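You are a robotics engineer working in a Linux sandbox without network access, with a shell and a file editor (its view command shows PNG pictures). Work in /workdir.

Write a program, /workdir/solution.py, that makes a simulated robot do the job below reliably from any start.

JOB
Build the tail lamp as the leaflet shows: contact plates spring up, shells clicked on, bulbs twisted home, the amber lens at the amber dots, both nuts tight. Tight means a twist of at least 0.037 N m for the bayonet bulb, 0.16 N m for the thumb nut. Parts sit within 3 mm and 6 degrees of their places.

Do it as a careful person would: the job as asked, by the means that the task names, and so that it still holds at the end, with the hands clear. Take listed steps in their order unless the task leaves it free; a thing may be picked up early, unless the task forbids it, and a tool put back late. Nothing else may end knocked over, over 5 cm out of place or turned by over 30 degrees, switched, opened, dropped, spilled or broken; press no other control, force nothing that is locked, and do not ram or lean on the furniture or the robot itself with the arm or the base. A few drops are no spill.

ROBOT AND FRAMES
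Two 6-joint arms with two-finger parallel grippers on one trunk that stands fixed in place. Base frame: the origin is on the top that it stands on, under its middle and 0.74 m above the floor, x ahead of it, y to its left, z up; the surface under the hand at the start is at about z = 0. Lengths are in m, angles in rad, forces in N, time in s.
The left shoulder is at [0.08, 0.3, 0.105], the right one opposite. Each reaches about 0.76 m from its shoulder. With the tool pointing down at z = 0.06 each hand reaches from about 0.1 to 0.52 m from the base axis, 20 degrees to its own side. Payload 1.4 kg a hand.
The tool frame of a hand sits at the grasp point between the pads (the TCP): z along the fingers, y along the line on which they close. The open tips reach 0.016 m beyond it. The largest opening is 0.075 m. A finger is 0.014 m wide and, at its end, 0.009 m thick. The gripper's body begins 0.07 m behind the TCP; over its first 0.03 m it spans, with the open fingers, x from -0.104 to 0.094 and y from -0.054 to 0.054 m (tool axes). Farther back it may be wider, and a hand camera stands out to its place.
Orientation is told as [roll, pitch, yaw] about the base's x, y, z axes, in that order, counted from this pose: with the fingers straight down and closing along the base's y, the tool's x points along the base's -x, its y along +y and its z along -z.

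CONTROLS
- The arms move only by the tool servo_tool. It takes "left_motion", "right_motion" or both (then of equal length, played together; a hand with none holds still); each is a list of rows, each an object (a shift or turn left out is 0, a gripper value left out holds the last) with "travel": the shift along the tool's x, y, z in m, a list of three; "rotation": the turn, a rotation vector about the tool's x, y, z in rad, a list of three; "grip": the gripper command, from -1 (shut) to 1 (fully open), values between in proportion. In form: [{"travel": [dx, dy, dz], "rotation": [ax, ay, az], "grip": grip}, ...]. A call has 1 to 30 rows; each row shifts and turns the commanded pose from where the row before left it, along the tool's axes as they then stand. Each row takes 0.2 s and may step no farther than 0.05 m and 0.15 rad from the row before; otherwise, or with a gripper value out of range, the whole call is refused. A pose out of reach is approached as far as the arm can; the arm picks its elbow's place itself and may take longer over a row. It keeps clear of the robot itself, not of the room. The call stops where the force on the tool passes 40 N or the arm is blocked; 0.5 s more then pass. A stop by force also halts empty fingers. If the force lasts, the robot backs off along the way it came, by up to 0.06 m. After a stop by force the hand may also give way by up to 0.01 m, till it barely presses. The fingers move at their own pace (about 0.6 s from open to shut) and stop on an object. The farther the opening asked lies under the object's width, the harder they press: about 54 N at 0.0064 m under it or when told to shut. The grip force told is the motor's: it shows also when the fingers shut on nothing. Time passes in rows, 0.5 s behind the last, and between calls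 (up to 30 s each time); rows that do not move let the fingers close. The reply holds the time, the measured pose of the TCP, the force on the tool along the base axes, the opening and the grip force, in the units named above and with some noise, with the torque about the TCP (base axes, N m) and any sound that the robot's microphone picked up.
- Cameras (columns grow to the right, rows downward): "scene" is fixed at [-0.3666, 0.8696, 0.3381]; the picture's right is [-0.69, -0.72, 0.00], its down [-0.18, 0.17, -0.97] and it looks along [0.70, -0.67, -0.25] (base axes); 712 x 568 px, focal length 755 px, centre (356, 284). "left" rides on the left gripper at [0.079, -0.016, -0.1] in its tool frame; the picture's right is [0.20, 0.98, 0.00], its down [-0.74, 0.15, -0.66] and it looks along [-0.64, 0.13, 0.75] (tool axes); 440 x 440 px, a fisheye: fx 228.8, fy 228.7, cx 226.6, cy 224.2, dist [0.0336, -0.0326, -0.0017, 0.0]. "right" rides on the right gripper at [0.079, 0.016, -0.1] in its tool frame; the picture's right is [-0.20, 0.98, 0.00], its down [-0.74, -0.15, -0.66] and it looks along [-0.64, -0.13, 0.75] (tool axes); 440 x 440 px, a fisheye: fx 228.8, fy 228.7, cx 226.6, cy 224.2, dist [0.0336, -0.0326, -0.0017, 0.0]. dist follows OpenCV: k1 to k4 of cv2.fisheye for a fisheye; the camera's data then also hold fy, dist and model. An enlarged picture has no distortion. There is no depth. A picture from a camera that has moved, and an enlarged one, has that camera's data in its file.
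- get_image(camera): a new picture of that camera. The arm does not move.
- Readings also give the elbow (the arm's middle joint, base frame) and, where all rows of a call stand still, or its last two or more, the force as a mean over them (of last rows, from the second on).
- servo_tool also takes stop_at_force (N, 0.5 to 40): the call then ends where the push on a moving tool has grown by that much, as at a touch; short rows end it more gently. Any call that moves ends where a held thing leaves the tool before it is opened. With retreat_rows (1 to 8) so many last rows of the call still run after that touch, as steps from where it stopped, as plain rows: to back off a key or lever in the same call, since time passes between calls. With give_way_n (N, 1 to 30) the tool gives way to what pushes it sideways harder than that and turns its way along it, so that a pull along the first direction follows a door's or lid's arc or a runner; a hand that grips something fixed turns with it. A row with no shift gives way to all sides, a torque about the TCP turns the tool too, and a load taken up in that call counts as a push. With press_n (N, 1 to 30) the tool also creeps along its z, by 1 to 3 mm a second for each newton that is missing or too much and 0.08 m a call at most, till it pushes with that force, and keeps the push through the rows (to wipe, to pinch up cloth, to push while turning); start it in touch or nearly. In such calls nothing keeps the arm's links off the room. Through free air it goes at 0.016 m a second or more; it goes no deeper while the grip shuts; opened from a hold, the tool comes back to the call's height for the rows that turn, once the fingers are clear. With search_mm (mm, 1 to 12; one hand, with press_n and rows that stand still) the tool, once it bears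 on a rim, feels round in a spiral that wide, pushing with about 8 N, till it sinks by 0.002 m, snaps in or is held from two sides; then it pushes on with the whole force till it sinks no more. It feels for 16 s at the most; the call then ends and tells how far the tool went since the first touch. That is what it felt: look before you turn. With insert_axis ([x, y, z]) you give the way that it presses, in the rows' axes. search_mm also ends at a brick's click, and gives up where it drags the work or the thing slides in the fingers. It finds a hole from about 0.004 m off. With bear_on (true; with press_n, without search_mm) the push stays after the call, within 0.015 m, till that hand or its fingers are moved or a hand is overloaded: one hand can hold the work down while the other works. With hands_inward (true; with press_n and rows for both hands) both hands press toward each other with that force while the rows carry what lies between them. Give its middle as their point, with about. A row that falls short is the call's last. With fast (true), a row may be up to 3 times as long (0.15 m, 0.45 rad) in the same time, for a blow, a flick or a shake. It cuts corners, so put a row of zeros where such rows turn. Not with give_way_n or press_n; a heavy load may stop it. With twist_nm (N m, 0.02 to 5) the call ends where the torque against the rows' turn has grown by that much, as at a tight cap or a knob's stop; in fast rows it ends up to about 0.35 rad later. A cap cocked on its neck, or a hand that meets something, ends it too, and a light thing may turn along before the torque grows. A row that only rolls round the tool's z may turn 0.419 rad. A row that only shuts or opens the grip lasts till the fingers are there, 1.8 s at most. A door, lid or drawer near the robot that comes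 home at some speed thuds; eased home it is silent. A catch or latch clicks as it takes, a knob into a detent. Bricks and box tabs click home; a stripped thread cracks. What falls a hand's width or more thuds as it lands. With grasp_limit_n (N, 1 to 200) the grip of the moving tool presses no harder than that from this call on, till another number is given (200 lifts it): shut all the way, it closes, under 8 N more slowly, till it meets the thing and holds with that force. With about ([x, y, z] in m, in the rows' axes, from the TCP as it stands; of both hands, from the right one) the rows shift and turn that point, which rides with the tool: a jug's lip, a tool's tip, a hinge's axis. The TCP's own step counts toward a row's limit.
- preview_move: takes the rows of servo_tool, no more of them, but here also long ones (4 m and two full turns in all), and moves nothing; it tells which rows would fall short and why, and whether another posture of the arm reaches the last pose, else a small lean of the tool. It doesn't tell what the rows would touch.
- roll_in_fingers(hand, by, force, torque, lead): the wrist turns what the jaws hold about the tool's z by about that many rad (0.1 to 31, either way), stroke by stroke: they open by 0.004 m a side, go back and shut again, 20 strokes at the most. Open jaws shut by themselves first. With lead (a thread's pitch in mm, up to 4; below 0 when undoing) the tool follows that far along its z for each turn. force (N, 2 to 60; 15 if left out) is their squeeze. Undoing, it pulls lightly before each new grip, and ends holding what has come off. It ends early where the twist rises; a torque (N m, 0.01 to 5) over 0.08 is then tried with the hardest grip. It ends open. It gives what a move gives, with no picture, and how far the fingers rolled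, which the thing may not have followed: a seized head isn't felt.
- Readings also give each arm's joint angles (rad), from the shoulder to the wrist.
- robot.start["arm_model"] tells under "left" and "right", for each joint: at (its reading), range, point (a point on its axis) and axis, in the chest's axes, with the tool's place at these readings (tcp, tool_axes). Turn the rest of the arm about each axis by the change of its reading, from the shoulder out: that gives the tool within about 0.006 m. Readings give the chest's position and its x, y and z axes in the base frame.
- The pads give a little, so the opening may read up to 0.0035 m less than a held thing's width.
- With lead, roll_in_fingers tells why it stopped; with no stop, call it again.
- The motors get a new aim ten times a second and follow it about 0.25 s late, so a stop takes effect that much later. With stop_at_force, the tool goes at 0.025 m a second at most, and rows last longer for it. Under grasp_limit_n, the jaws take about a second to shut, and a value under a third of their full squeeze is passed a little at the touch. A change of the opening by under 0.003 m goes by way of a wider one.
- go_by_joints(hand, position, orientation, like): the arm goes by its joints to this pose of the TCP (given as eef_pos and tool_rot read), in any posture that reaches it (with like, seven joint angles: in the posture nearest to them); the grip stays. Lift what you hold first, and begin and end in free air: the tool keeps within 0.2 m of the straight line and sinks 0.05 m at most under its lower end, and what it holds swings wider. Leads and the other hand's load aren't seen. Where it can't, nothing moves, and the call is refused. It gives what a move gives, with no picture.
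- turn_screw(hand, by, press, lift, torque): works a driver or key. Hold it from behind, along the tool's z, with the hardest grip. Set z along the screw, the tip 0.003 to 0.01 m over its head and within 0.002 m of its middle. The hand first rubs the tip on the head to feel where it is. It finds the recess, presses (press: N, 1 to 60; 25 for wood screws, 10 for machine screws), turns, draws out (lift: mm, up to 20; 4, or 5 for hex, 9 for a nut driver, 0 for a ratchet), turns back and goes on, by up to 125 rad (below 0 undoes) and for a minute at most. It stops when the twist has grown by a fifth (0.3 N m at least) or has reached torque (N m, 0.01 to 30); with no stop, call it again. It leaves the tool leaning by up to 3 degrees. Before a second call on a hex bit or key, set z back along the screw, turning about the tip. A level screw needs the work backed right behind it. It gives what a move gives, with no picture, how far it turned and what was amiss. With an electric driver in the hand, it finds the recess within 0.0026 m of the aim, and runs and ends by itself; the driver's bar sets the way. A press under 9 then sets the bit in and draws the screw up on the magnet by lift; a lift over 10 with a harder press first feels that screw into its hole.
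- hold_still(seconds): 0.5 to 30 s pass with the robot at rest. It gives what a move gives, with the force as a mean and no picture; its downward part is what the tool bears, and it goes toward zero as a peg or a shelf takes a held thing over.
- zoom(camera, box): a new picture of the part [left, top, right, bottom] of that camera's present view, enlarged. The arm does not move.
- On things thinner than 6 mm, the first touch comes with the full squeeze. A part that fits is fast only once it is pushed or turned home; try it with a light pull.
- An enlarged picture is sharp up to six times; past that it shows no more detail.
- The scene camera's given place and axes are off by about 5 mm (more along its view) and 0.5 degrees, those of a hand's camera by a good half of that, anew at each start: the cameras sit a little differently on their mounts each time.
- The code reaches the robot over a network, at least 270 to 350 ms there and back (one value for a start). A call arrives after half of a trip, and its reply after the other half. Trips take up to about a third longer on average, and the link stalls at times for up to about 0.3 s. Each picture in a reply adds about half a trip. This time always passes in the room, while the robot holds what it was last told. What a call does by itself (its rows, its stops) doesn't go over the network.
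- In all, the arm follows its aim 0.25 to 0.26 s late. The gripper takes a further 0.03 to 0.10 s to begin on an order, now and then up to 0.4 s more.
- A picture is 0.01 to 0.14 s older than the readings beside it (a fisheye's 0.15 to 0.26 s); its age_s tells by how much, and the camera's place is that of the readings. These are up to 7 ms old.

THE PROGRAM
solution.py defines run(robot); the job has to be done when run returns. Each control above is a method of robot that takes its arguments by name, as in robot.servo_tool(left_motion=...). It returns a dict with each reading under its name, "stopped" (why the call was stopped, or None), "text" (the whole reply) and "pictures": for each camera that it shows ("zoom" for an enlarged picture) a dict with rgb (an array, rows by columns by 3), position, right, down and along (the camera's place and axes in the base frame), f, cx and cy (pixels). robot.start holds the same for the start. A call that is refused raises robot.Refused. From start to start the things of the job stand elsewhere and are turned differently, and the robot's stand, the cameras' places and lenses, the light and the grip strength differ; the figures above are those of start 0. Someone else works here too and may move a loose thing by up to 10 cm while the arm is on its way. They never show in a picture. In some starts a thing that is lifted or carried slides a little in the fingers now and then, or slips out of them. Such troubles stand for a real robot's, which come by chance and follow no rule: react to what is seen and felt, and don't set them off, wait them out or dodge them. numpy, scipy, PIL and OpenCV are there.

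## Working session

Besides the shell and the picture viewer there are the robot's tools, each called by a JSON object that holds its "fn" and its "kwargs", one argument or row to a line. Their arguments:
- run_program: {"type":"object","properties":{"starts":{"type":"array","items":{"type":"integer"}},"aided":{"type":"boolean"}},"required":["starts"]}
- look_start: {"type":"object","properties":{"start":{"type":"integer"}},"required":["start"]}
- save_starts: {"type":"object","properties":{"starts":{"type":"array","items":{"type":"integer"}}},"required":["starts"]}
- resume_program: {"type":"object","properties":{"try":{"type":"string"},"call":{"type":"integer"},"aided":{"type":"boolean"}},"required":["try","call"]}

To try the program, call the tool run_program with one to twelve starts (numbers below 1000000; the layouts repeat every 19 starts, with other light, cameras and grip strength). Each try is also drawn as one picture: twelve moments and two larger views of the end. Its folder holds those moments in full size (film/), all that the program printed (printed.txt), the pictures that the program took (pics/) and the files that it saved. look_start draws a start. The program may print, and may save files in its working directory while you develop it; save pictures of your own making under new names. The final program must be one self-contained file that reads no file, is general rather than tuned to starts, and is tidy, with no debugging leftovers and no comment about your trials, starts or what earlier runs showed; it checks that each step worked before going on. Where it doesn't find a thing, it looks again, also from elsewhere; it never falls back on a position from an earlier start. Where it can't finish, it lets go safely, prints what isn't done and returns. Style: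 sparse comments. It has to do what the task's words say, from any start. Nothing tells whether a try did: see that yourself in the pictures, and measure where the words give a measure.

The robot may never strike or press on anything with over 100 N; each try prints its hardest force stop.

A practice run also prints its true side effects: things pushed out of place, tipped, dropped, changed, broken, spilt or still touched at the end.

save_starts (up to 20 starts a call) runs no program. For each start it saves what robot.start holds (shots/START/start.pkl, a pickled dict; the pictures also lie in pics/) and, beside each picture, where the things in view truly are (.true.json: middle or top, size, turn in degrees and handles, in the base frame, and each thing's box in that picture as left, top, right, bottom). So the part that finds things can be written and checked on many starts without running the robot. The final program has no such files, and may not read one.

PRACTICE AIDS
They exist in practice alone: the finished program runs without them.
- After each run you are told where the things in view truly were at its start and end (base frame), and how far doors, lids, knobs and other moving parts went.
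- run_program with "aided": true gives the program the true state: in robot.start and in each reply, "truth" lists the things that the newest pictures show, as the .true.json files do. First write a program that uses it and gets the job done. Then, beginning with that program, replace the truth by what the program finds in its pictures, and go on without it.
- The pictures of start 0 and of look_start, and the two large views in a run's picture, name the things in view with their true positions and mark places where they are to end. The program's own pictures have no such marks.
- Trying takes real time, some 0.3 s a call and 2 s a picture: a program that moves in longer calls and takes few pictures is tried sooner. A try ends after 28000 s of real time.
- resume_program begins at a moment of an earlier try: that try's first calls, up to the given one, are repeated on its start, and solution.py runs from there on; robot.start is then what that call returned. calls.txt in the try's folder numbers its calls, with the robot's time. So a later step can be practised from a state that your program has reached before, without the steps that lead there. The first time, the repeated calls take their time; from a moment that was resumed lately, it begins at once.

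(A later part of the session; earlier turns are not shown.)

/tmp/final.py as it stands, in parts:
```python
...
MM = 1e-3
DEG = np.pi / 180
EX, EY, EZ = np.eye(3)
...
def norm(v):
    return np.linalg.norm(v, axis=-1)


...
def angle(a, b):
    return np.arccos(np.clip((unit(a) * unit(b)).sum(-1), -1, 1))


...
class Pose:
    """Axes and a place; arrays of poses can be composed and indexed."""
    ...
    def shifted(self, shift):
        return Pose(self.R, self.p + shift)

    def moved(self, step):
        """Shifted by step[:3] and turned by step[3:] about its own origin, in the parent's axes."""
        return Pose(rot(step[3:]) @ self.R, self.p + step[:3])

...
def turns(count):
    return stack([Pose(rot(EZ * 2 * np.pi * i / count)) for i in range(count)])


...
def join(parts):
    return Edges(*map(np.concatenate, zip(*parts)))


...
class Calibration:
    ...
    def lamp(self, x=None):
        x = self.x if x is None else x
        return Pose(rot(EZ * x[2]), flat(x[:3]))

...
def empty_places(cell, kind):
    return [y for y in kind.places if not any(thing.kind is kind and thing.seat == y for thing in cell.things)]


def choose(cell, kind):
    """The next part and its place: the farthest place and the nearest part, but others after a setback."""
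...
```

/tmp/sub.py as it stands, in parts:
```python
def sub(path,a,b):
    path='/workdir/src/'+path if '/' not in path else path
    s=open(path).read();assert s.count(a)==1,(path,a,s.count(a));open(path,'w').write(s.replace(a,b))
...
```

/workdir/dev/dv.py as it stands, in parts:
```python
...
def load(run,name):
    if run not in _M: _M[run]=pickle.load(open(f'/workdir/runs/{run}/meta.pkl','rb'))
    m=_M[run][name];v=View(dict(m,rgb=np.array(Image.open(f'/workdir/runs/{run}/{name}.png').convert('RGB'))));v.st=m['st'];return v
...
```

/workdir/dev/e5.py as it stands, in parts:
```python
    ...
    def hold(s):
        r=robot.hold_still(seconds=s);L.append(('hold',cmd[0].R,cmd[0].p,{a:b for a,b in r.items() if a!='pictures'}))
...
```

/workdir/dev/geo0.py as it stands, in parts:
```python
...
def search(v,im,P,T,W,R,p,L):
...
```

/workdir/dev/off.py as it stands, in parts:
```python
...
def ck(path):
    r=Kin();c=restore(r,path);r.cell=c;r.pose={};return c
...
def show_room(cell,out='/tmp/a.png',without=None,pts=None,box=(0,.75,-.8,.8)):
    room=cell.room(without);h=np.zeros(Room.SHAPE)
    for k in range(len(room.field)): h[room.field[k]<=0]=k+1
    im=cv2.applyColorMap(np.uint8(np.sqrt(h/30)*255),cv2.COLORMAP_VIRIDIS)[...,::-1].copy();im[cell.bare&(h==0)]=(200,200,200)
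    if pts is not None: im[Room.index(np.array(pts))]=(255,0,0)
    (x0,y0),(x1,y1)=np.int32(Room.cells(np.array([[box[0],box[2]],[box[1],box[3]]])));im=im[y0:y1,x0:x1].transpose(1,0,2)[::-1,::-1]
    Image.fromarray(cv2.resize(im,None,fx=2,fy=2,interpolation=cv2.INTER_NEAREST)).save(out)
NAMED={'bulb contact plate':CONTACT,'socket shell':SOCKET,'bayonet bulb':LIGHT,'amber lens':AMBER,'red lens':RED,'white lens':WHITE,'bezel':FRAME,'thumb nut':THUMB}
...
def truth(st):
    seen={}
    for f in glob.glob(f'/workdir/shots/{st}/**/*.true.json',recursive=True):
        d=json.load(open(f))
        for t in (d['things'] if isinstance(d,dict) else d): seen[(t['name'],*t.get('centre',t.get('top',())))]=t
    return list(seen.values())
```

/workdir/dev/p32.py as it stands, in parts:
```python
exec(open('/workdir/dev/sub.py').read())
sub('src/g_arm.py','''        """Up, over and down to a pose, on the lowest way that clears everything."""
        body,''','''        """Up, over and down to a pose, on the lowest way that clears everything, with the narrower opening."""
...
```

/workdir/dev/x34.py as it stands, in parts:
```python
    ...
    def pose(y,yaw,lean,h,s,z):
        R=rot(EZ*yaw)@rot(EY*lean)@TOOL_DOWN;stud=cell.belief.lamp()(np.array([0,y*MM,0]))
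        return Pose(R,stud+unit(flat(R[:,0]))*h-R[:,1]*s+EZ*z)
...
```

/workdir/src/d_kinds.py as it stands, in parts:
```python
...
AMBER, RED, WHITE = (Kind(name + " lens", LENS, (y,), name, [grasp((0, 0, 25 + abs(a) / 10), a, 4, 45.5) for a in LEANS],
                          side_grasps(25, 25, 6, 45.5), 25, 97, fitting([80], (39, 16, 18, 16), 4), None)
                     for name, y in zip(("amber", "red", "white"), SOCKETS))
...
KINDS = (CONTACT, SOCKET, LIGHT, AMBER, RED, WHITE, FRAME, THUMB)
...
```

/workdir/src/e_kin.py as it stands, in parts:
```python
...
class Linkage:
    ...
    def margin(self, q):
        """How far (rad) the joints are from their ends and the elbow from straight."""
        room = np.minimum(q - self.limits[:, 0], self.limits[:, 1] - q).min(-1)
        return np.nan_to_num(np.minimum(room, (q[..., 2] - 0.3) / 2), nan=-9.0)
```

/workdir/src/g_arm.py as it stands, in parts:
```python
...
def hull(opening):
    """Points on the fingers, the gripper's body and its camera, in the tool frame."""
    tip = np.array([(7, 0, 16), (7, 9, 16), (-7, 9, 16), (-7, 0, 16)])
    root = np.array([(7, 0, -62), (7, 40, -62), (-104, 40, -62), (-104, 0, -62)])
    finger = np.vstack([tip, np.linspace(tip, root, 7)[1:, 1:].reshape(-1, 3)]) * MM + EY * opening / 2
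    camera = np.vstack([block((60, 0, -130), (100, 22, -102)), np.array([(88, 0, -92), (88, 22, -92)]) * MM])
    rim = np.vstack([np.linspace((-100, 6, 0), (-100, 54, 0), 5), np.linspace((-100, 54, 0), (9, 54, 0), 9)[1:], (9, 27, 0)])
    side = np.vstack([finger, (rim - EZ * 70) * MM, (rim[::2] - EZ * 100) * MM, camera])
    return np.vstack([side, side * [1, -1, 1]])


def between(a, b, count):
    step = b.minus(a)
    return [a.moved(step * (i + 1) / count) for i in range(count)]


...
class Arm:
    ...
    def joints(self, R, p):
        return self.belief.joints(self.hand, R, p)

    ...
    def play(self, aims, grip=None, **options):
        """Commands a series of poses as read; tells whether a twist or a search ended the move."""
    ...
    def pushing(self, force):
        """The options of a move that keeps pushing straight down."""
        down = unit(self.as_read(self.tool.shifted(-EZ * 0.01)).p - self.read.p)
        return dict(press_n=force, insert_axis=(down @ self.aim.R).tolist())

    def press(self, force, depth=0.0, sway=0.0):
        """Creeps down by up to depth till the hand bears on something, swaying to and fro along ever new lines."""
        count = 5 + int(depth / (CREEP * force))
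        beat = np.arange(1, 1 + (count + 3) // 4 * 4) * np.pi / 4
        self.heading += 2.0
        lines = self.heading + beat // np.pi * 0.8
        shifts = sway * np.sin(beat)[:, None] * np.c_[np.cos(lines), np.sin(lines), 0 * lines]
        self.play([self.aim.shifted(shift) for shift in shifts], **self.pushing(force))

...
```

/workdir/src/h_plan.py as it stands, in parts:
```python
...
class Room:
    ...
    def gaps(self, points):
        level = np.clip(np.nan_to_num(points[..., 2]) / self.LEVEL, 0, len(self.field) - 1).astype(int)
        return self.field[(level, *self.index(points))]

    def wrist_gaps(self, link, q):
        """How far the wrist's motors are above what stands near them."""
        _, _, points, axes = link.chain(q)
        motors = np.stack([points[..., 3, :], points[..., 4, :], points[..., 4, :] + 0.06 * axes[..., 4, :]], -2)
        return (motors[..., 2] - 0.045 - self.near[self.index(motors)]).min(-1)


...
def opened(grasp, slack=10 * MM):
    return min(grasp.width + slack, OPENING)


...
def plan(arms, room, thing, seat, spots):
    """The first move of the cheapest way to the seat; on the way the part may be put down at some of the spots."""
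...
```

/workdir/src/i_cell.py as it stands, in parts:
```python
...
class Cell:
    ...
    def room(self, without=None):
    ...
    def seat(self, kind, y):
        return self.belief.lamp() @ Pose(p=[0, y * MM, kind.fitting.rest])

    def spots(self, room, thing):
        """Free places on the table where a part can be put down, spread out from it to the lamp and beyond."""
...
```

{"fn": "run_program", "kwargs": {
  "starts": [0,8,2,7,1,12,17,3,14,16],
  "aided": true
}}

```text
start 0: the program ran to its end; ended at 449 s after 148 calls; force stops 0; side effects: none; picture: runs/034_start0/film.png
truly, at the start (base frame, m): bulb contact plate middle [0.184, 0.472, 0.007], turned -44.0 degrees; bulb contact plate middle [0.248, 0.349, 0.005], turned -129.0 degrees; bulb contact plate middle [0.294, 0.288, 0.007], turned -5.0 degrees; amber lens middle [0.454, 0.332, 0.031], turned -6.0 degrees; red lens middle [0.483, 0.508, 0.031], turned -117.0 degrees; white lens middle [0.429, 0.416, 0.031], turned 76.0 degrees; bezel middle [0.477, -0.223, 0.017], turned -88.0 degrees; socket shell middle [0.278, 0.412, 0.017], turned 23.0 degrees; bayonet bulb middle [0.167, -0.104, 0.019], turned -55.0 degrees; socket shell middle [0.343, 0.442, 0.017], turned -81.0 degrees; bayonet bulb middle [0.128, -0.18, 0.019], turned -162.0 degrees; socket shell middle [0.476, 0.184, 0.017], turned 81.0 degrees; bayonet bulb middle [0.302, -0.2, 0.019], turned -12.0 degrees; thumb nut middle [0.365, -0.101, 0.008], turned 166.0 degrees; thumb nut middle [0.394, -0.252, 0.008], turned 85.0 degrees; bezel rest middle [0.477, -0.223, 0.007], turned -88.0 degrees
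truly, at the end (base frame, m): bulb contact plate middle [0.184, 0.472, 0.007], turned -44.0 degrees; bulb contact plate middle [0.248, 0.349, 0.005], turned -129.0 degrees; bulb contact plate middle [0.288, 0.289, 0.007], turned -5.0 degrees; amber lens middle [0.454, 0.332, 0.031], turned -6.0 degrees; red lens middle [0.483, 0.508, 0.031], turned -117.0 degrees; white lens middle [0.429, 0.416, 0.031], turned 76.0 degrees; bezel middle [0.477, -0.223, 0.017], turned -88.0 degrees; socket shell middle [0.278, 0.412, 0.017], turned 23.0 degrees; bayonet bulb middle [0.167, -0.104, 0.019], turned -55.0 degrees; socket shell middle [0.343, 0.442, 0.017], turned -81.0 degrees; bayonet bulb middle [0.128, -0.18, 0.019], turned -162.0 degrees; socket shell middle [0.476, 0.184, 0.017], turned 81.0 degrees; bayonet bulb middle [0.302, -0.2, 0.019], turned -12.0 degrees; thumb nut middle [0.365, -0.101, 0.008], turned 166.0 degrees; thumb nut middle [0.394, -0.252, 0.008], turned 85.0 degrees; tail lamp back middle [0.359, 0.099, 0.022], turned -90.0 degrees

start 8: the program ran to its end; ended at 455 s after 150 calls; force stops 0; side effects: none; picture: runs/034_start8/film.png
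truly, at the start (base frame, m): bulb contact plate middle [0.253, 0.395, 0.008], turned 66.0 degrees; bulb contact plate middle [0.193, 0.299, 0.007], turned -34.0 degrees; bulb contact plate middle [0.28, 0.182, 0.007], turned 26.0 degrees; amber lens middle [0.437, 0.219, 0.031], turned 136.0 degrees; red lens middle [0.465, 0.417, 0.031], turned -100.0 degrees; white lens middle [0.44, 0.339, 0.031], turned 105.0 degrees; bezel middle [0.486, -0.251, 0.017], turned -88.0 degrees; socket shell middle [0.353, 0.353, 0.017], turned 82.0 degrees; bayonet bulb middle [0.223, -0.144, 0.019], turned -94.0 degrees; socket shell middle [0.216, 0.147, 0.017], turned 60.0 degrees; bayonet bulb middle [0.339, -0.217, 0.019], turned 16.0 degrees; socket shell middle [0.34, 0.252, 0.017], turned 49.0 degrees; bayonet bulb middle [0.222, -0.447, 0.019], turned -34.0 degrees; thumb nut middle [0.383, -0.331, 0.008], turned -19.0 degrees; thumb nut middle [0.378, -0.265, 0.008], turned -159.0 degrees; bezel rest middle [0.486, -0.251, 0.007], turned -88.0 degrees
truly, at the end (base frame, m): bulb contact plate middle [0.253, 0.395, 0.008], turned 66.0 degrees; bulb contact plate middle [0.193, 0.299, 0.007], turned -34.0 degrees; bulb contact plate middle [0.275, 0.182, 0.007], turned 26.0 degrees; red lens middle [0.465, 0.417, 0.031], turned -100.0 degrees; white lens middle [0.44, 0.339, 0.031], turned 105.0 degrees; bezel middle [0.486, -0.251, 0.017], turned -88.0 degrees; socket shell middle [0.353, 0.353, 0.017], turned 82.0 degrees; bayonet bulb middle [0.223, -0.144, 0.019], turned -94.0 degrees; socket shell middle [0.216, 0.147, 0.017], turned 60.0 degrees; bayonet bulb middle [0.339, -0.217, 0.019], turned 16.0 degrees; socket shell middle [0.34, 0.252, 0.017],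 turned 49.0 degrees; bayonet bulb middle [0.222, -0.447, 0.019], turned -34.0 degrees; thumb nut middle [0.383, -0.331, 0.008], turned -19.0 degrees; thumb nut middle [0.378, -0.265, 0.008], turned -159.0 degrees; tail lamp back middle [0.36, -0.001, 0.022], turned -90.0 degrees; plate board middle [0.262, 0.292, 0.009], turned -100.0 degrees

start 2: the program ran to its end; ended at 979 s after 404 calls; force stops 0; side effects: tail lens white is still touched; tail bezel is still touched; picture: runs/034_start2/film.png
truly, at the start (base frame, m): bulb contact plate middle [0.161, 0.04, 0.007], turned 96.0 degrees; bulb contact plate middle [0.157, -0.033, 0.025], turned -130.0 degrees; bulb contact plate middle [0.25, -0.104, 0.007], turned 55.0 degrees; amber lens middle [0.44, -0.09, 0.031], turned 47.0 degrees; red lens middle [0.444, 0.18, 0.031], turned -174.0 degrees; white lens middle [0.586, 0.008, 0.031], turned -113.0 degrees; bezel middle [0.479, -0.64, 0.017], turned -96.0 degrees; socket shell middle [0.292, -0.035, 0.017], turned 1.0 degrees; bayonet bulb middle [0.186, -0.418, 0.019], turned 14.0 degrees; socket shell middle [0.372, 0.0, 0.017], turned -95.0 degrees; bayonet bulb middle [0.143, -0.504, 0.019], turned -91.0 degrees; socket shell middle [0.24, -0.197, 0.017], turned 46.0 degrees; bayonet bulb middle [0.315, -0.584, 0.019], turned 60.0 degrees; thumb nut middle [0.239, -0.425, 0.008], turned -136.0 degrees; thumb nut middle [0.386, -0.603, 0.008], turned -16.0 degrees; bulb block middle [0.26, -0.575, 0.009], turned -90.0 degrees
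truly, at the end (base frame, m): bulb contact plate middle [0.161, 0.04, 0.007], turned 96.0 degrees; bulb contact plate middle [0.157, -0.033, 0.025], turned -130.0 degrees; bulb contact plate middle [0.25, -0.104, 0.007], turned 55.0 degrees; amber lens middle [0.36, -0.234, 0.047], turned -12.0 degrees; red lens middle [0.359, -0.3, 0.047], turned -147.0 degrees; white lens middle [0.359, -0.366, 0.046], turned -77.0 degrees; bezel middle [0.361, -0.3, 0.047], turned -91.0 degrees; socket shell middle [0.292, -0.035, 0.017], turned 1.0 degrees; bayonet bulb middle [0.186, -0.418, 0.019], turned 14.0 degrees; socket shell middle [0.372, 0.0, 0.017], turned -95.0 degrees; bayonet bulb middle [0.143, -0.504, 0.019], turned -91.0 degrees; socket shell middle [0.24, -0.197, 0.017], turned 46.0 degrees; bayonet bulb middle [0.315, -0.584, 0.019], turned 60.0 degrees; thumb nut middle [0.239, -0.425, 0.008], turned -136.0 degrees; thumb nut middle [0.386, -0.603, 0.008], turned -16.0 degrees; tail lamp back middle [0.36, -0.3, 0.022], turned -90.0 degrees

start 7: the program ran to its end; ended at 974 s after 400 calls; force stops 0; side effects: tail bezel is still touched; picture: runs/034_start7/film.png
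truly, at the start (base frame, m): bulb contact plate middle [0.154, 0.078, 0.007], turned 48.0 degrees; bulb contact plate middle [0.121, 0.012, 0.007], turned 180.0 degrees; bulb contact plate middle [0.244, -0.102, 0.007], turned 58.0 degrees; amber lens middle [0.424, -0.147, 0.031], turned 82.0 degrees; red lens middle [0.394, 0.161, 0.031], turned -75.0 degrees; white lens middle [0.533, 0.024, 0.031], turned 95.0 degrees; bezel middle [0.42, -0.577, 0.017], turned -96.0 degrees; socket shell middle [0.283, 0.168, 0.017], turned 138.0 degrees; bayonet bulb middle [0.332, -0.492, 0.019], turned -159.0 degrees; socket shell middle [0.385, 0.035, 0.017], turned -154.0 degrees; bayonet bulb middle [0.154, -0.45, 0.019], turned -70.0 degrees; socket shell middle [0.364, -0.034, 0.017], turned 75.0 degrees; bayonet bulb middle [0.116, -0.59, 0.019], turned 114.0 degrees; thumb nut middle [0.203, -0.401, 0.008], turned 132.0 degrees; thumb nut middle [0.34, -0.588, 0.008], turned 30.0 degrees; bulb block middle [0.21, -0.525, 0.009], turned -90.0 degrees
truly, at the end (base frame, m): bulb contact plate middle [0.154, 0.078, 0.007], turned 48.0 degrees; bulb contact plate middle [0.121, 0.012, 0.007], turned 180.0 degrees; bulb contact plate middle [0.244, -0.102, 0.007], turned 58.0 degrees; amber lens middle [0.311, -0.184, 0.047], turned 124.0 degrees; red lens middle [0.311, -0.25, 0.047], turned -33.0 degrees; white lens middle [0.311, -0.316, 0.047], turned 79.0 degrees; bezel middle [0.312, -0.25, 0.051], turned 90.0 degrees; socket shell middle [0.283, 0.168, 0.017], turned 138.0 degrees; bayonet bulb middle [0.332, -0.492, 0.019], turned -159.0 degrees; socket shell middle [0.385, 0.035, 0.017], turned -154.0 degrees; bayonet bulb middle [0.154, -0.45, 0.019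], turned -70.0 degrees; socket shell middle [0.364, -0.034, 0.017], turned 75.0 degrees; bayonet bulb middle [0.116, -0.59, 0.019], turned 114.0 degrees; thumb nut middle [0.203, -0.401, 0.008], turned 132.0 degrees; thumb nut middle [0.34, -0.588, 0.008], turned 30.0 degrees; tail lamp back middle [0.31, -0.251, 0.022], turned -90.0 degrees

start 1: the program ran to its end; ended at 957 s after 405 calls; force stops 0; side effects: tail bezel is still touched; picture: runs/034_start1/film.png
truly, at the start (base frame, m): bulb contact plate middle [0.246, 0.535, 0.007], turned 53.0 degrees; bulb contact plate middle [0.212, 0.342, 0.025], turned -166.0 degrees; bulb contact plate middle [0.24, 0.274, 0.011], turned 29.0 degrees; amber lens middle [0.476, 0.31, 0.031], turned 43.0 degrees; red lens middle [0.463, 0.518, 0.031], turned 96.0 degrees; white lens middle [0.416, 0.43, 0.031], turned 93.0 degrees; bezel middle [0.476, -0.098, 0.017], turned -93.0 degrees; socket shell middle [0.324, 0.563, 0.017], turned 69.0 degrees; bayonet bulb middle [0.218, -0.052, 0.019], turned -73.0 degrees; socket shell middle [0.282, 0.409, 0.017], turned 44.0 degrees; bayonet bulb middle [0.189, -0.172, 0.019], turned -13.0 degrees; socket shell middle [0.347, 0.363, 0.017], turned 100.0 degrees; bayonet bulb middle [0.354, -0.265, 0.019], turned 51.0 degrees; thumb nut middle [0.259, 0.015, 0.008], turned -108.0 degrees; thumb nut middle [0.337, -0.1, 0.008], turned 79.0 degrees; bezel rest middle [0.476, -0.098, 0.007], turned -93.0 degrees
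truly, at the end (base frame, m): bulb contact plate middle [0.246, 0.535, 0.007], turned 53.0 degrees; bulb contact plate middle [0.212, 0.342, 0.025], turned -166.0 degrees; bulb contact plate middle [0.24, 0.274, 0.011], turned 29.0 degrees; amber lens middle [0.36, 0.217, 0.047], turned 23.0 degrees; red lens middle [0.361, 0.152, 0.047], turned -112.0 degrees; white lens middle [0.363, 0.087, 0.049], turned -20.0 degrees; bezel middle [0.362, 0.152, 0.052], turned -89.0 degrees; socket shell middle [0.324, 0.563, 0.017], turned 69.0 degrees; bayonet bulb middle [0.218, -0.052, 0.019], turned -73.0 degrees; socket shell middle [0.282, 0.409, 0.017], turned 44.0 degrees; bayonet bulb middle [0.189, -0.172, 0.019], turned -13.0 degrees; socket shell middle [0.347, 0.363, 0.017], turned 100.0 degrees; bayonet bulb middle [0.354, -0.265, 0.019], turned 51.0 degrees; thumb nut middle [0.259, 0.015, 0.008], turned -108.0 degrees; thumb nut middle [0.337, -0.1, 0.008], turned 79.0 degrees; tail lamp back middle [0.361, 0.151, 0.022], turned -90.0 degrees

start 12: the program ran to its end; ended at 976 s after 405 calls; force stops 0; side effects: tail bezel is still touched; picture: runs/034_start12/film.png
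truly, at the start (base frame, m): bulb contact plate middle [0.31, 0.156, 0.007], turned -74.0 degrees; bulb contact plate middle [0.204, 0.115, 0.007], turned -71.0 degrees; bulb contact plate middle [0.247, -0.059, 0.007], turned 132.0 degrees; amber lens middle [0.478, -0.062, 0.031], turned 63.0 degrees; red lens middle [0.491, 0.249, 0.031], turned 111.0 degrees; white lens middle [0.459, 0.03, 0.031], turned -15.0 degrees; bezel middle [0.493, -0.535, 0.017], turned -90.0 degrees; socket shell middle [0.372, 0.262, 0.017], turned 43.0 degrees; bayonet bulb middle [0.224, -0.294, 0.019], turned -67.0 degrees; socket shell middle [0.372, 0.146, 0.017], turned 67.0 degrees; bayonet bulb middle [0.236, -0.445, 0.024], turned 94.0 degrees; socket shell middle [0.378, 0.035, 0.017], turned 118.0 degrees; bayonet bulb middle [0.076, -0.471, 0.019], turned 151.0 degrees; thumb nut middle [0.404, -0.409, 0.008], turned -3.0 degrees; thumb nut middle [0.313, -0.481, 0.008], turned -180.0 degrees; tail lamp back middle [0.36, -0.2, 0.022], turned -90.0 degrees
truly, at the end (base frame, m): bulb contact plate middle [0.31, 0.156, 0.007], turned -74.0 degrees; bulb contact plate middle [0.204, 0.115, 0.007], turned -71.0 degrees; bulb contact plate middle [0.247, -0.059, 0.007], turned 132.0 degrees; amber lens middle [0.359, -0.133, 0.047], turned 93.0 degrees; red lens middle [0.359, -0.199, 0.047], turned 136.0 degrees; white lens middle [0.359, -0.265, 0.047], turned 54.0 degrees; bezel middle [0.358, -0.199, 0.049], turned 90.0 degrees; socket shell middle [0.372, 0.262, 0.017], turned 43.0 degrees; bayonet bulb middle [0.224, -0.294, 0.019], turned -67.0 degrees; socket shell middle [0.372, 0.146, 0.017], turned 67.0 degrees; socket shell middle [0.378, 0.035, 0.017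], turned 118.0 degrees; bayonet bulb middle [0.076, -0.471, 0.019], turned 151.0 degrees; thumb nut middle [0.404, -0.409, 0.008], turned -3.0 degrees; thumb nut middle [0.313, -0.481, 0.008], turned -180.0 degrees; tail lamp back middle [0.36, -0.199, 0.022], turned -90.0 degrees; bulb block middle [0.236, -0.445, 0.009], turned -86.0 degrees

start 17: the program ran to its end; ended at 1007 s after 403 calls; force stops 0; side effects: tail bezel is still touched; picture: runs/034_start17/film.png
truly, at the start (base frame, m): bulb contact plate middle [0.156, 0.516, 0.007], turned -115.0 degrees; bulb contact plate middle [0.15, 0.454, 0.007], turned -29.0 degrees; bulb contact plate middle [0.172, 0.321, 0.007], turned 140.0 degrees; amber lens middle [0.404, 0.351, 0.031], turned -149.0 degrees; red lens middle [0.463, 0.621, 0.031], turned -110.0 degrees; white lens middle [0.41, 0.456, 0.031], turned 75.0 degrees; bezel middle [0.418, -0.094, 0.017], turned -93.0 degrees; socket shell middle [0.386, 0.548, 0.017], turned 74.0 degrees; bayonet bulb middle [0.248, -0.042, 0.009], turned -44.0 degrees; socket shell middle [0.3, 0.485, 0.017], turned 17.0 degrees; bayonet bulb middle [0.067, 0.054, 0.019], turned 155.0 degrees; socket shell middle [0.441, 0.224, 0.017], turned -161.0 degrees; bayonet bulb middle [0.212, -0.234, 0.019], turned -165.0 degrees; thumb nut middle [0.333, -0.06, 0.008], turned 170.0 degrees; thumb nut middle [0.317, -0.192, 0.008], turned 172.0 degrees; plate board middle [0.21, 0.44, 0.009], turned -90.0 degrees
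truly, at the end (base frame, m): bulb contact plate middle [0.172, 0.321, 0.007], turned 140.0 degrees; amber lens middle [0.309, 0.217, 0.047], turned -157.0 degrees; red lens middle [0.309, 0.151, 0.047], turned 161.0 degrees; white lens middle [0.309, 0.084, 0.047], turned -146.0 degrees; bezel middle [0.308, 0.151, 0.049], turned -90.0 degrees; bayonet bulb middle [0.248, -0.042, 0.009], turned -44.0 degrees; socket shell middle [0.3, 0.485, 0.017], turned 17.0 degrees; bayonet bulb middle [0.067, 0.054, 0.019], turned 155.0 degrees; socket shell middle [0.441, 0.224, 0.017], turned -161.0 degrees; bayonet bulb middle [0.212, -0.234, 0.019], turned -165.0 degrees; thumb nut middle [0.333, -0.06, 0.008], turned 170.0 degrees; thumb nut middle [0.317, -0.192, 0.008], turned 172.0 degrees; tail lamp back middle [0.309, 0.151, 0.022], turned -90.0 degrees; bulb block middle [0.21, -0.125, 0.009], turned -90.0 degrees; plate board middle [0.21, 0.44, 0.009], turned -90.0 degrees; leaflet middle [0.593, 0.237, 0.133], turned -90.0 degrees

start 3: the program ran to its end; ended at 988 s after 407 calls; force stops 0; side effects: tail bezel is still touched; picture: runs/034_start3/film.png
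truly, at the start (base frame, m): bulb contact plate middle [0.2, 0.523, 0.007], turned -173.0 degrees; bulb contact plate middle [0.217, 0.458, 0.007], turned 63.0 degrees; bulb contact plate middle [0.198, 0.335, 0.007], turned 51.0 degrees; amber lens middle [0.357, 0.307, 0.031], turned -72.0 degrees; red lens middle [0.37, 0.517, 0.031], turned 145.0 degrees; white lens middle [0.416, 0.413, 0.031], turned -25.0 degrees; bezel middle [0.39, -0.119, 0.017], turned -90.0 degrees; socket shell middle [0.256, 0.533, 0.017], turned 166.0 degrees; bayonet bulb middle [0.171, -0.016, 0.019], turned -160.0 degrees; socket shell middle [0.281, 0.452, 0.017], turned 13.0 degrees; bayonet bulb middle [0.294, -0.079, 0.019], turned -100.0 degrees; socket shell middle [0.307, 0.393, 0.017], turned 91.0 degrees; bayonet bulb middle [0.256, -0.239, 0.019], turned -145.0 degrees; thumb nut middle [0.25, -0.077, 0.008], turned -94.0 degrees; thumb nut middle [0.278, -0.124, 0.008], turned 49.0 degrees; taped shell carton middle [0.555, -0.37, 0.043], turned -95.0 degrees
truly, at the end (base frame, m): bulb contact plate middle [0.217, 0.458, 0.007], turned 63.0 degrees; bulb contact plate middle [0.198, 0.335, 0.007], turned 51.0 degrees; amber lens middle [0.26, 0.217, 0.047], turned -122.0 degrees; red lens middle [0.26, 0.15, 0.047], turned -56.0 degrees; white lens middle [0.261, 0.084, 0.047], turned -147.0 degrees; bezel middle [0.26, 0.15, 0.047], turned -89.0 degrees; socket shell middle [0.256, 0.533, 0.017], turned 166.0 degrees; bayonet bulb middle [0.171, -0.016, 0.019], turned -160.0 degrees; socket shell middle [0.281, 0.452, 0.017], turned 13.0 degrees; socket shell middle [0.307, 0.393, 0.017], turned 91.0 degrees; bayonet bulb middle [0.256, -0.239, 0.019], turned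 -145.0 degrees; thumb nut middle [0.25, -0.077, 0.008], turned -94.0 degrees; tail lamp back middle [0.26, 0.151, 0.022], turned -90.0 degrees; plate board middle [0.16, 0.44, 0.009], turned -90.0 degrees; bulb block middle [0.16, -0.125, 0.009], turned -90.0 degrees; bezel rest middle [0.389, -0.119, 0.007], turned -91.0 degrees

start 14: the program ran to its end; ended at 956 s after 401 calls; force stops 0; side effects: tail lens white is still touched; tail bezel is still touched; picture: runs/034_start14/film.png
truly, at the start (base frame, m): bulb contact plate middle [0.15, 0.106, 0.007], turned 177.0 degrees; bulb contact plate middle [0.248, 0.078, 0.007], turned -115.0 degrees; bulb contact plate middle [0.224, -0.068, 0.007], turned 79.0 degrees; amber lens middle [0.479, 0.007, 0.031], turned -18.0 degrees; red lens middle [0.474, 0.198, 0.031], turned 90.0 degrees; white lens middle [0.455, 0.121, 0.031], turned -98.0 degrees; bezel middle [0.449, -0.548, 0.017], turned -92.0 degrees; socket shell middle [0.274, 0.205, 0.017], turned 83.0 degrees; bayonet bulb middle [0.217, -0.358, 0.019], turned 172.0 degrees; socket shell middle [0.376, 0.102, 0.017], turned -19.0 degrees; socket shell middle [0.405, 0.021, 0.017], turned 90.0 degrees; bayonet bulb middle [0.292, -0.628, 0.019], turned 105.0 degrees; thumb nut middle [0.481, -0.275, 0.008], turned -117.0 degrees; thumb nut middle [0.368, -0.501, 0.008], turned -169.0 degrees; tail lamp back middle [0.36, -0.2, 0.022], turned -90.0 degrees; taped lens carton middle [0.645, 0.3, 0.065], turned -87.0 degrees
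truly, at the end (base frame, m): bulb contact plate middle [0.15, 0.106, 0.007], turned 177.0 degrees; bulb contact plate middle [0.248, 0.078, 0.007], turned -115.0 degrees; bulb contact plate middle [0.224, -0.068, 0.007], turned 79.0 degrees; amber lens middle [0.361, -0.134, 0.047], turned 11.0 degrees; red lens middle [0.36, -0.2, 0.047], turned 56.0 degrees; white lens middle [0.36, -0.265, 0.046], turned 147.0 degrees; bezel middle [0.36, -0.2, 0.045], turned -90.0 degrees; socket shell middle [0.274, 0.205, 0.017], turned 83.0 degrees; bayonet bulb middle [0.217, -0.358, 0.019], turned 172.0 degrees; socket shell middle [0.376, 0.102, 0.017], turned -19.0 degrees; bayonet bulb middle [0.108, -0.447, 0.019], turned -57.0 degrees; socket shell middle [0.405, 0.021, 0.017], turned 90.0 degrees; thumb nut middle [0.481, -0.275, 0.008], turned -117.0 degrees; thumb nut middle [0.368, -0.501, 0.008], turned -169.0 degrees; tail lamp back middle [0.36, -0.2, 0.022], turned -90.0 degrees; leaflet middle [0.636, -0.181, 0.133], turned -91.0 degrees

start 16: the program ran to its end; ended at 947 s after 401 calls; force stops 0; side effects: tail bezel is still touched; picture: runs/034_start16/film.png
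truly, at the start (base frame, m): bulb contact plate middle [0.107, 0.52, 0.007], turned -84.0 degrees; bulb contact plate middle [0.151, 0.423, 0.022], turned -13.0 degrees; bulb contact plate middle [0.16, 0.367, 0.007], turned -149.0 degrees; amber lens middle [0.467, 0.261, 0.031], turned -123.0 degrees; red lens middle [0.484, 0.6, 0.031], turned -145.0 degrees; white lens middle [0.473, 0.47, 0.031], turned 122.0 degrees; bezel middle [0.485, -0.095, 0.017], turned -90.0 degrees; socket shell middle [0.329, 0.62, 0.017], turned 49.0 degrees; bayonet bulb middle [0.232, 0.057, 0.019], turned 79.0 degrees; socket shell middle [0.302, 0.492, 0.017], turned 153.0 degrees; bayonet bulb middle [0.195, -0.038, 0.019], turned -159.0 degrees; socket shell middle [0.229, 0.415, 0.017], turned 152.0 degrees; bayonet bulb middle [0.135, -0.048, 0.019], turned -30.0 degrees; thumb nut middle [0.337, -0.006, 0.008], turned -140.0 degrees; thumb nut middle [0.377, -0.126, 0.008], turned -51.0 degrees; plate board middle [0.119, 0.445, 0.009], turned -52.0 degrees
truly, at the end (base frame, m): bulb contact plate middle [0.107, 0.52, 0.007], turned -84.0 degrees; bulb contact plate middle [0.151, 0.423, 0.022], turned -13.0 degrees; bulb contact plate middle [0.16, 0.367, 0.007], turned -149.0 degrees; amber lens middle [0.359, 0.267, 0.047], turned -102.0 degrees; red lens middle [0.359, 0.201, 0.047], turned -57.0 degrees; white lens middle [0.359, 0.135, 0.047], turned 33.0 degrees; bezel middle [0.358, 0.201, 0.037], turned -90.0 degrees; socket shell middle [0.329, 0.62, 0.017], turned 49.0 degrees; bayonet bulb middle [0.232, 0.057, 0.019], turned 79.0 degrees; socket shell middle [0.302, 0.492, 0.017], turned 153.0 degrees; bayonet bulb middle [0.195, -0.038, 0.019],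 turned -159.0 degrees; socket shell middle [0.229, 0.415, 0.017], turned 152.0 degrees; bayonet bulb middle [0.135, -0.048, 0.019], turned -30.0 degrees; thumb nut middle [0.337, -0.006, 0.008], turned -140.0 degrees; thumb nut middle [0.377, -0.126, 0.008], turned -51.0 degrees; tail lamp back middle [0.359, 0.201, 0.022], turned -90.0 degrees
```

```bash
cd /workdir; python3 - <<'E'
import glob,re,numpy as np
from collections import Counter
for s in(0,8):
    for l in open(f'runs/034_start{s}/log.txt'):
        m=re.search(r'touch (\S+) (\S+) stud in tool \[(.*)\] low (\S+) w (\S+)',l)
        if m:
            x,y,z=map(float,m.group(3).split());h=float(m.group(5))/2;t=(16-z)/78
            print(s,'%4.0f %4.0f %4.0f low %2.0f | back %4.0f side %3.0f'%(x,np.sign(y)*(abs(y)-h),z,float(m.group(4)),-7-97*t,9+31*t),end='\n' if m.group(2) in('-28','14','35','42') else ' || ')
n=Counter();w=Counter()
for f in sorted(glob.glob('runs/034*/log.txt')):
    o=[]
    for l in open(f):
        m=re.search(r'trial \[(.*?)\] (.*) ends \[(.*)\]',l)
        if m:
            r=m.group(2).split();ks,hs=r[::2],list(map(float,r[1::2]));e=list(map(float,m.group(3).split()))
            for k,h in zip(ks,hs): n[k]+=1;w[k]+=h<48.5
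            o.append(''.join(k[0] for k in ks)+('+' if hs[-1]<48.5 else '-')+'%d,%d'%tuple(e))
    print(f[9:16],' '.join(o))
print({k:(w[k],n[k]) for k in n})
E
```

```text
0  -30  -32  -17 low 14 | back  -48 side  22 || 0  -27  -23  -15 low 15 | back  -46 side  21 || 0  -29  -16   -8 low 22 | back  -36 side  18
0  -35  -11    5 low 36 | back  -21 side  13 || 0  -34   -5    5 low 36 | back  -21 side  13 || 0  -33    4    5 low 36 | back  -20 side  13
0  -36    9  -12 low 22 | back  -41 side  20 || 0  -29   20   -8 low 22 | back  -37 side  19 || 0  -32   25  -11 low 20 | back  -41 side  20
0  -29   32   -6 low 24 | back  -34 side  18
0  -45  -30  -27 low 10 | back  -60 side  26 || 0  -44  -25  -26 low 10 | back  -60 side  26 || 0  -46  -19  -22 low 15 | back  -54 side  24
0  -52  -10  -12 low 26 | back  -42 side  20 || 0  -48   -3  -12 low 24 | back  -42 side  20 || 0  -50    4  -12 low 26 | back  -42 side  20
0  -47   10  -12 low 24 | back  -42 side  20 || 0  -49   17  -11 low 26 | back  -41 side  20 || 0  -47   23  -17 low 20 | back  -48 side  22
0  -49   31  -18 low 19 | back  -50 side  23
0  -68  -35  -30 low 16 | back  -64 side  27 || 0  -67  -26  -31 low 15 | back  -66 side  28 || 0  -63  -16  -32 low 11 | back  -67 side  28
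0  -63  -10  -32 low 11 | back  -67 side  28 || 0  -63   -4  -32 low 11 | back  -67 side  28 || 0  -63    3  -32 low 11 | back  -67 side  28
0  -64   10  -32 low 11 | back  -67 side  28 || 0  -62   18  -32 low 11 | back  -66 side  28 || 0  -63   25  -32 low 11 | back  -67 side  28
0  -64   31  -35 low  9 | back  -71 side  29
8  -30  -31  -19 low  9 | back  -51 side  23 || 8  -25  -26  -18 low  9 | back  -49 side  22 || 8  -27  -17  -12 low 15 | back  -42 side  20
8  -30  -11  -10 low 18 | back  -39 side  19 || 8  -32   -2    3 low 31 | back  -23 side  14 || 8  -34    3    3 low 31 | back  -24 side  14
8  -31   10    3 low 31 | back  -23 side  14 || 8  -32   17  -11 low 18 | back  -40 side  20 || 8  -28   24   -6 low 22 | back  -34 side  18
8  -32   31   -7 low 22 | back  -35 side  18
8  -45  -32  -25 low  7 | back  -58 side  25 || 8  -45  -24  -25 low  8 | back  -58 side  25 || 8  -46  -18  -22 low 10 | back  -55 side  24
8  -46  -12  -15 low 17 | back  -45 side  21 || 8  -49   -5  -15 low 18 | back  -46 side  21 || 8  -46    4  -15 low 17 | back  -45 side  21
8  -50   12  -15 low 19 | back  -45 side  21 || 8  -47   18  -15 low 17 | back  -46 side  21 || 8  -48   25  -18 low 14 | back  -50 side  23
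8  -46   32  -20 low 13 | back  -51 side  23
8  -68  -33  -28 low 10 | back  -62 side  27 || 8  -68  -25  -28 low 10 | back  -62 side  27 || 8  -62  -17  -35 low  2 | back  -70 side  29
8  -66  -12  -35 low  4 | back  -70 side  29 || 8  -64   -5  -28 low 10 | back  -61 side  26 || 8  -65    5  -34 low  4 | back  -69 side  29
8  -64   10  -34 low  5 | back  -69 side  29 || 8  -66   20  -35 low  4 | back  -70 side  29 || 8  -65   24  -35 low  4 | back  -70 side  29
8  -65   32  -35 low  3 | back  -71 side  29
start0/ 
start1/ pA+41,60 p+30,31 p+30,35 pBE+37,41 pFEAC-52,55 pAFEB-52,54 p+30,30 p+24,25 p+47,50 pAFCB-50,56 p+25,27 p+31,32 pB+22,28 p+25,25 pCFEB-52,55 p+31,32 pCE+33,39 p+34,36 pFBCA-52,54 p+24,25 p+24,25 pB+22,31 p+24,26 p+46,47 pFABE-52,54 pFEC+35,61
start12 p+44,46 p+44,45 p+45,45 p+45,47 p+44,45 p+44,45 p+43,45 p+46,46 p+45,46 p+44,46 p+44,44 p+45,45 p+45,46 p+43,46 p+44,45 p+44,45 p+45,45 p+45,45 p+43,48 p+44,44 p+44,44 p+43,47 p+45,45 p+45,46 p+45,45 p+44,45 p+43,45 p+44,45 p+45,47 p+44,45 p+45,45 p+45,45 p+44,45 p+44,44 p+46,46 p+44,44 p+45,45 p+44,45 p+44,45 p+46,46
start14 pF+24,57 pB+33,37 p+38,39 pC+35,60 pF+30,34 pB+25,31 p+34,35 p+33,33 p+31,32 pF+26,31 p+32,33 p+33,34 pC+24,29 pA+32,43 p+31,33 p+35,36 p+34,34 p+32,35 p+35,35 p+34,36 p+34,35 p+34,36 pB+37,40 p+35,36 p+35,36 pA+35,38 p+37,38 pB+36,39 p+38,42 p+41,41 p+40,40 p+40,40 p+39,40 pF+40,41 p+41,41 p+41,42
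start16 pEC+27,37 pB+36,40 p+38,39 p+29,30 p+33,40 p+40,41 p+33,35 p+30,31 p+37,40 p+39,42 pACBE+33,42 pF+26,37 p+29,30 p+28,31 pF+27,35 p+29,32 pCEA+40,43 p+30,31 p+28,32 p+38,39 p+29,31 pB+30,33 p+39,40 p+38,39 pE+41,42 p+33,39 p+39,40 pEFCA+28,32 p+38,39 p+38,39 p+40,40 p+39,40 p+39,41 p+37,38
start17 p+37,39 pBACE+35,62 pCEAB-44,69 pABCE-46,65 pE+29,63 pF+39,42 p+46,46 pB+40,50
start2/ pC+39,39 pBF+43,45 pEB+36,42 pCB+36,59 pA+40,44 pBC+37,55 pF+40,42 p+45,46 pF+36,60 pE+41,43 pF+35,45 pAF+30,65 pE+35,62 pE+34,36 pF+37,41 pB+28,54 p+38,38 pE+34,42 p+37,37 p+36,36 p+37,38 p+47,47 p+39,39 pE+30,35 p+38,38 p+37,37 pB+29,34 p+36,36 p+36,36 p+35,36 pC+23,58 p+44,44
start3/ pE+26,31 pA+33,38 pC+24,35 pF+32,36 p+40,42 p+36,37 pB+31,34 pE+35,56 pB+29,29 p+39,39 p+35,37 p+43,45 p+37,40 p+35,35 p+35,36 p+39,39 pC+31,38 pAC+34,36 pC+20,34 pAC+38,54 pC+27,29 pF+29,43 pE+35,36 pF+33,37 pA+33,36 p+36,38 pC+37,43 pE+32,41 p+36,37 p+40,40 p+37,37 p+35,38 p+36,38 pAC+26,60
start7/ pFE+34,48 pC+38,40 pC+43,43 pC+41,41 p+46,47 pF+42,43 p+47,48 p+48,49 p+47,48 p+47,48 p+48,48 pC+43,44 pC+42,45 p+48,49 p+47,48 p+47,47 p+47,49 p+47,48 pF+40,47 p+46,47 pF+39,40 p+47,47 pA+40,45 p+47,48 p+46,47 p+47,47 pA+43,47 pF+39,41 p-48,48 p+47,48
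start8/ 
{'plain': (150, 240), 'A': (10, 23), 'B': (15, 27), 'E': (16, 27), 'F': (20, 29), 'C': (20, 32)}
```

```bash
cd /workdir
cat > dev/p33.py <<'E'
exec(open('/workdir/dev/sub.py').read())
between('src/g_arm.py','    tip = np.array([(7, 0, 16)','    camera = np.vstack','''    cuts = [(16, -7, 9), (5, -31, 9), (-4, -38, 13), (-13, -46, 17), (-24, -54, 21), (-35, -63, 26), (-48, -80, 32), (-62, -102, 38)]
    finger = np.array([(7, 0, 16)] + [point for z, back, thick in cuts for point in
                                      ((7, thick, z), (back / 2, thick, z), (back, thick, z), (back, 0, z))]) * MM + EY * opening / 2
''')
sub('src/g_arm.py','''bears on something, swaying to and fro along ever new lines."""''','''bears on something, swaying along ever new lines and rocking with it."""''')
sub('src/g_arm.py','''        shifts = sway * np.sin(beat)[:, None] * np.c_[np.cos(lines), np.sin(lines), 0 * lines]
        self.play([self.aim.shifted(shift) for shift in shifts], **self.pushing(force))''','''        shifts = np.sin(beat)[:, None] * np.c_[np.cos(lines), np.sin(lines), 0 * lines]
        rocks = 10 * np.sin(np.outer(beat, [0.5, 0.75, 1.25])) * np.sign(np.sin(self.heading))
        self.play([self.aim.moved(sway * step) for step in np.c_[shifts, rocks]], **self.pushing(force))''')
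E
cat dev/sub.py; python3 dev/p33.py; sed -n 10,22p src/g_arm.py
cat > dev/m74.py <<'E'
exec(open('/workdir/dev/off.py').read())
import sys,time
new=hull
def old(opening):
    tip = np.array([(7, 0, 16), (7, 9, 16), (-7, 9, 16), (-7, 0, 16)])
    root = np.array([(7, 0, -62), (7, 40, -62), (-45, 24, -62), (-90, 4, -62)])
    finger = np.vstack([tip, np.linspace(tip, root, 7)[1:, 1:].reshape(-1, 3)]) * MM + EY * opening / 2
    side=np.vstack([finger,new(opening)[33:len(new(0))//2]]);return np.vstack([side, side * [1, -1, 1]])
runs=sys.argv[1:]
for run in runs:
    o=[]
    fs=sorted(glob.glob(f'/workdir/runs/{run}/ck_*.pkl'),key=lambda f:pickle.load(open(f,'rb'))['n'])
    for f in fs:
        if 'survey' in f: continue
        c=ck(f[len('/workdir/runs/'):]);kind=next((k for k in KINDS if empty_places(c,k)),None)
        if not kind: continue
        t,y=choose(c,kind)
        if t is None: continue
        t.setbacks=0;room=c.room(t);spots=c.spots(room,t);r=[]
        for hull in(old,new):
            m=plan(c.arms,room,t,c.seat(kind,y),spots);r.append(m)
        a,b=r
        d=lambda m:'%.1f%s%s%d'%(m.cost,m.arm.hand[0],'' if m.final else '*',angle(m.hold.z,-EZ)/DEG+.5)+('s%d'%(m.stroke/DEG) if m.stroke else '')
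        if b.cost>a.cost+1.5 or b.cost>8: o.append('%s%d %s>%s'%(kind.name.split()[-1][:2],y,d(a),d(b)))
    print(run[4:],len(fs),' | '.join(o),flush=True)
E
time (python3 dev/m74.py 029_start{38,39,41,42,44,45,46,49,40} > /tmp/o1 & python3 dev/m74.py 033_start{43,47,48,50,51,52,53,54,55,56} > /tmp/o2; wait); cat /tmp/o1 /tmp/o2
```

```text
def sub(path,a,b):
    path='/workdir/src/'+path if '/' not in path else path
    s=open(path).read();assert s.count(a)==1,(path,a,s.count(a));open(path,'w').write(s.replace(a,b))
def between(path,a,b,new):
    path='/workdir/src/'+path if '/' not in path else path
    s=open(path).read();i=s.index(a);j=s.index(b,i) if b else len(s);open(path,'w').write(s[:i]+new+s[j:])


def hull(opening):
    """Points on the fingers, the gripper's body and its camera, in the tool frame."""
    cuts = [(16, -7, 9), (5, -31, 9), (-4, -38, 13), (-13, -46, 17), (-24, -54, 21), (-35, -63, 26), (-48, -80, 32), (-62, -102, 38)]
    finger = np.array([(7, 0, 16)] + [point for z, back, thick in cuts for point in
                                      ((7, thick, z), (back / 2, thick, z), (back, thick, z), (back, 0, z))]) * MM + EY * opening / 2
    camera = np.vstack([block((60, 0, -130), (100, 22, -102)), np.array([(88, 0, -92), (88, 22, -92)]) * MM])
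    rim = np.vstack([np.linspace((-100, 6, 0), (-100, 54, 0), 5), np.linspace((-100, 54, 0), (9, 54, 0), 9)[1:], (9, 27, 0)])
    side = np.vstack([finger, (rim - EZ * 70) * MM, (rim[::2] - EZ * 100) * MM, camera])
    return np.vstack([side, side * [1, -1, 1]])


start38 16 
start39 16 
start41 16 
start42 16 
start44 16 
start45 16 le-66 8.5l*43>8.6l*43
start46 16 
start49 16 
start40 16 
start43 12 le0 5.5l43>infl0
start47 11 pl0 3.2l20>infl0
start48 4 pl-66 infl0>infl0 | pl0 7.6l30>8.4l20 | pl66 7.7l30>9.1l20
start50 15 
start51 15 
start52 15 nu125 8.4r*20>8.3r*20
start53 4 
start54 4 
start55 14 
start56 15 
real	4m27.027s
user	8m20.344s
sys	0m10.744s
```

```bash
cd /workdir && cat > dev/m75.py <<'E'
exec(open('/workdir/dev/off.py').read())
c=ck('033_start43/ck_lens66.pkl');t,y=choose(c,RED);print(t.middle,c.belief.lamp().p);t.pose=Pose(p=[.596,.417,0]);room=c.room(t);a=c.arms[0]
for u in truth(5):
    if 'centre' in u and norm(np.array(u['centre'][:2])-[.59,.41])<.3 and u['name'] not in NAMED: print(u['name'],u['centre'],u.get('size'),u.get('yaw'))
for g in RED.grasps:
    tools=t.pose@turns(24)@g.pose;q=a.joints(tools.R,tools.p);qh=a.joints(tools.R,tools.p+EZ*.02);m=np.minimum(a.link.margin(q),a.link.margin(qh))
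    for i in np.where(m>2*DEG)[0]:
        pts=tools[i](hull(opened(g,.011)));gp=room.gaps(pts);print('lean %.0f'%(angle(g.pose.z,-EZ)/DEG),i,'margin %.0f'%(m[i]/DEG),'gap %.1f'%(gp.min()*1e3),hull(opened(g,.011))[gp.argmin()]*1e3,pts[gp.argmin()]*1e3,'floor %.0f'%(pts[:,2].min()*1e3),'wr %.0f'%(room.wrist_gaps(a.link,q[i])*1e3))
show_room(c,'/tmp/a.png',box=(0.2,.8,0,.75))
E
python3 dev/m75.py | head -40
```

```text
[0.59 0.41 0.03] [ 0.36  0.1  -0.  ]
lean 20 9 margin 5 gap -19.5 [-40.   -60.25 -48.  ] [599.45 498.76  62.18] floor 13 wr -41
lean 30 0 margin 13 gap -4.5 [-51.    66.25 -62.  ] [607.17 483.25 110.66] floor 14 wr 48
lean 30 1 margin 14 gap -18.3 [-102.     66.25  -62.  ] [632.3  495.31 136.16] floor 14 wr 158
lean 30 2 margin 13 gap -22.5 [-102.     66.25  -62.  ] [610.8  502.04 136.16] floor 14 wr 158
lean 30 3 margin 9 gap -13.5 [-102.     66.25  -62.  ] [588.28 502.97 136.16] floor 14 wr 158
lean 30 4 margin 3 gap -19.5 [  60.  -22. -116.] [559.07 309.04 101.92] floor 14 wr 158
lean 30 22 margin 6 gap -16.5 [  7.    66.25 -62.  ] [595.3  493.91  81.66] floor 14 wr -28
lean 30 23 margin 11 gap -4.5 [  7.    60.25 -48.  ] [580.62 483.5   69.53] floor 14 wr -18
lean 30 9 margin 6 gap -22.5 [-40.   -60.25 -48.  ] [595.72 502.48  53.03] floor 12 wr -44
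lean 30 17 margin 9 gap -59.1 [-100.   54. -100.] [612.29 269.14  68.07] floor 12 wr -158
lean 37 0 margin 21 gap -5.1 [-102.     66.25  -62.  ] [637.74 483.25 142.8 ] floor 15 wr 151
lean 37 1 margin 21 gap -13.5 [-102.     66.25  -62.  ] [619.17 491.8  142.8 ] floor 15 wr 151
lean 37 2 margin 20 gap -16.5 [-102.     66.25  -62.  ] [599.02 495.24 142.8 ] floor 15 wr 151
lean 37 3 margin 17 gap -4.5 [  60.  -22. -116.] [526.61 316.49  88.43] floor 15 wr -35
lean 37 4 margin 11 gap -19.5 [  60.  -22. -102.] [559.2  309.26  77.25] floor 15 wr -77
lean 37 21 margin 4 gap -16.5 [  7.    66.25 -62.  ] [610.81 495.89  77.2 ] floor 15 wr -32
lean 37 22 margin 14 gap -16.5 [  7.    66.25 -62.  ] [589.89 497.03  77.2 ] floor 15 wr -12
lean 37 23 margin 18 gap -1.5 [  7.    60.25 -48.  ] [575.97 484.74  66.02] floor 15 wr 5
lean 37 9 margin 6 gap -19.5 [-40.   -60.25 -48.  ] [593.89 504.32  46.16] floor 9 wr -45
lean 37 17 margin 10 gap -65.1 [-100.   54. -100.] [611.29 265.43  51.58] floor 9 wr -166
lean 43 0 margin 26 gap -4.5 [-51.    66.25 -62.  ] [588.29 483.25 112.35] floor 16 wr 144
lean 43 1 margin 27 gap -10.5 [-102.     66.25  -62.  ] [607.43 488.65 147.13] floor 16 wr 144
lean 43 2 margin 25 gap -4.5 [-102.     66.25  -62.  ] [588.5  489.17 147.13] floor 16 wr 134
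lean 43 3 margin 22 gap -4.5 [   9.  -54. -100.] [579.38 324.01  99.22] floor 16 wr -51
lean 43 4 margin 16 gap -21.3 [  60.  -22. -102.] [556.97 305.39  65.9 ] floor 16 wr -90
lean 43 5 margin 4 gap -43.5 [  60.  -22. -130.] [582.24 280.65  86.38] floor 16 wr -125
lean 43 21 margin 10 gap -19.5 [  7.    66.25 -62.  ] [607.4  499.29  72.8 ] floor 16 wr -25
lean 43 22 margin 19 gap -10.5 [  7.    60.25 -48.  ] [590.98 489.47  62.56] floor 16 wr 3
lean 43 23 margin 24 gap -4.5 [-51.    66.25 -62.  ] [605.7  482.99 112.35] floor 16 wr 21
```

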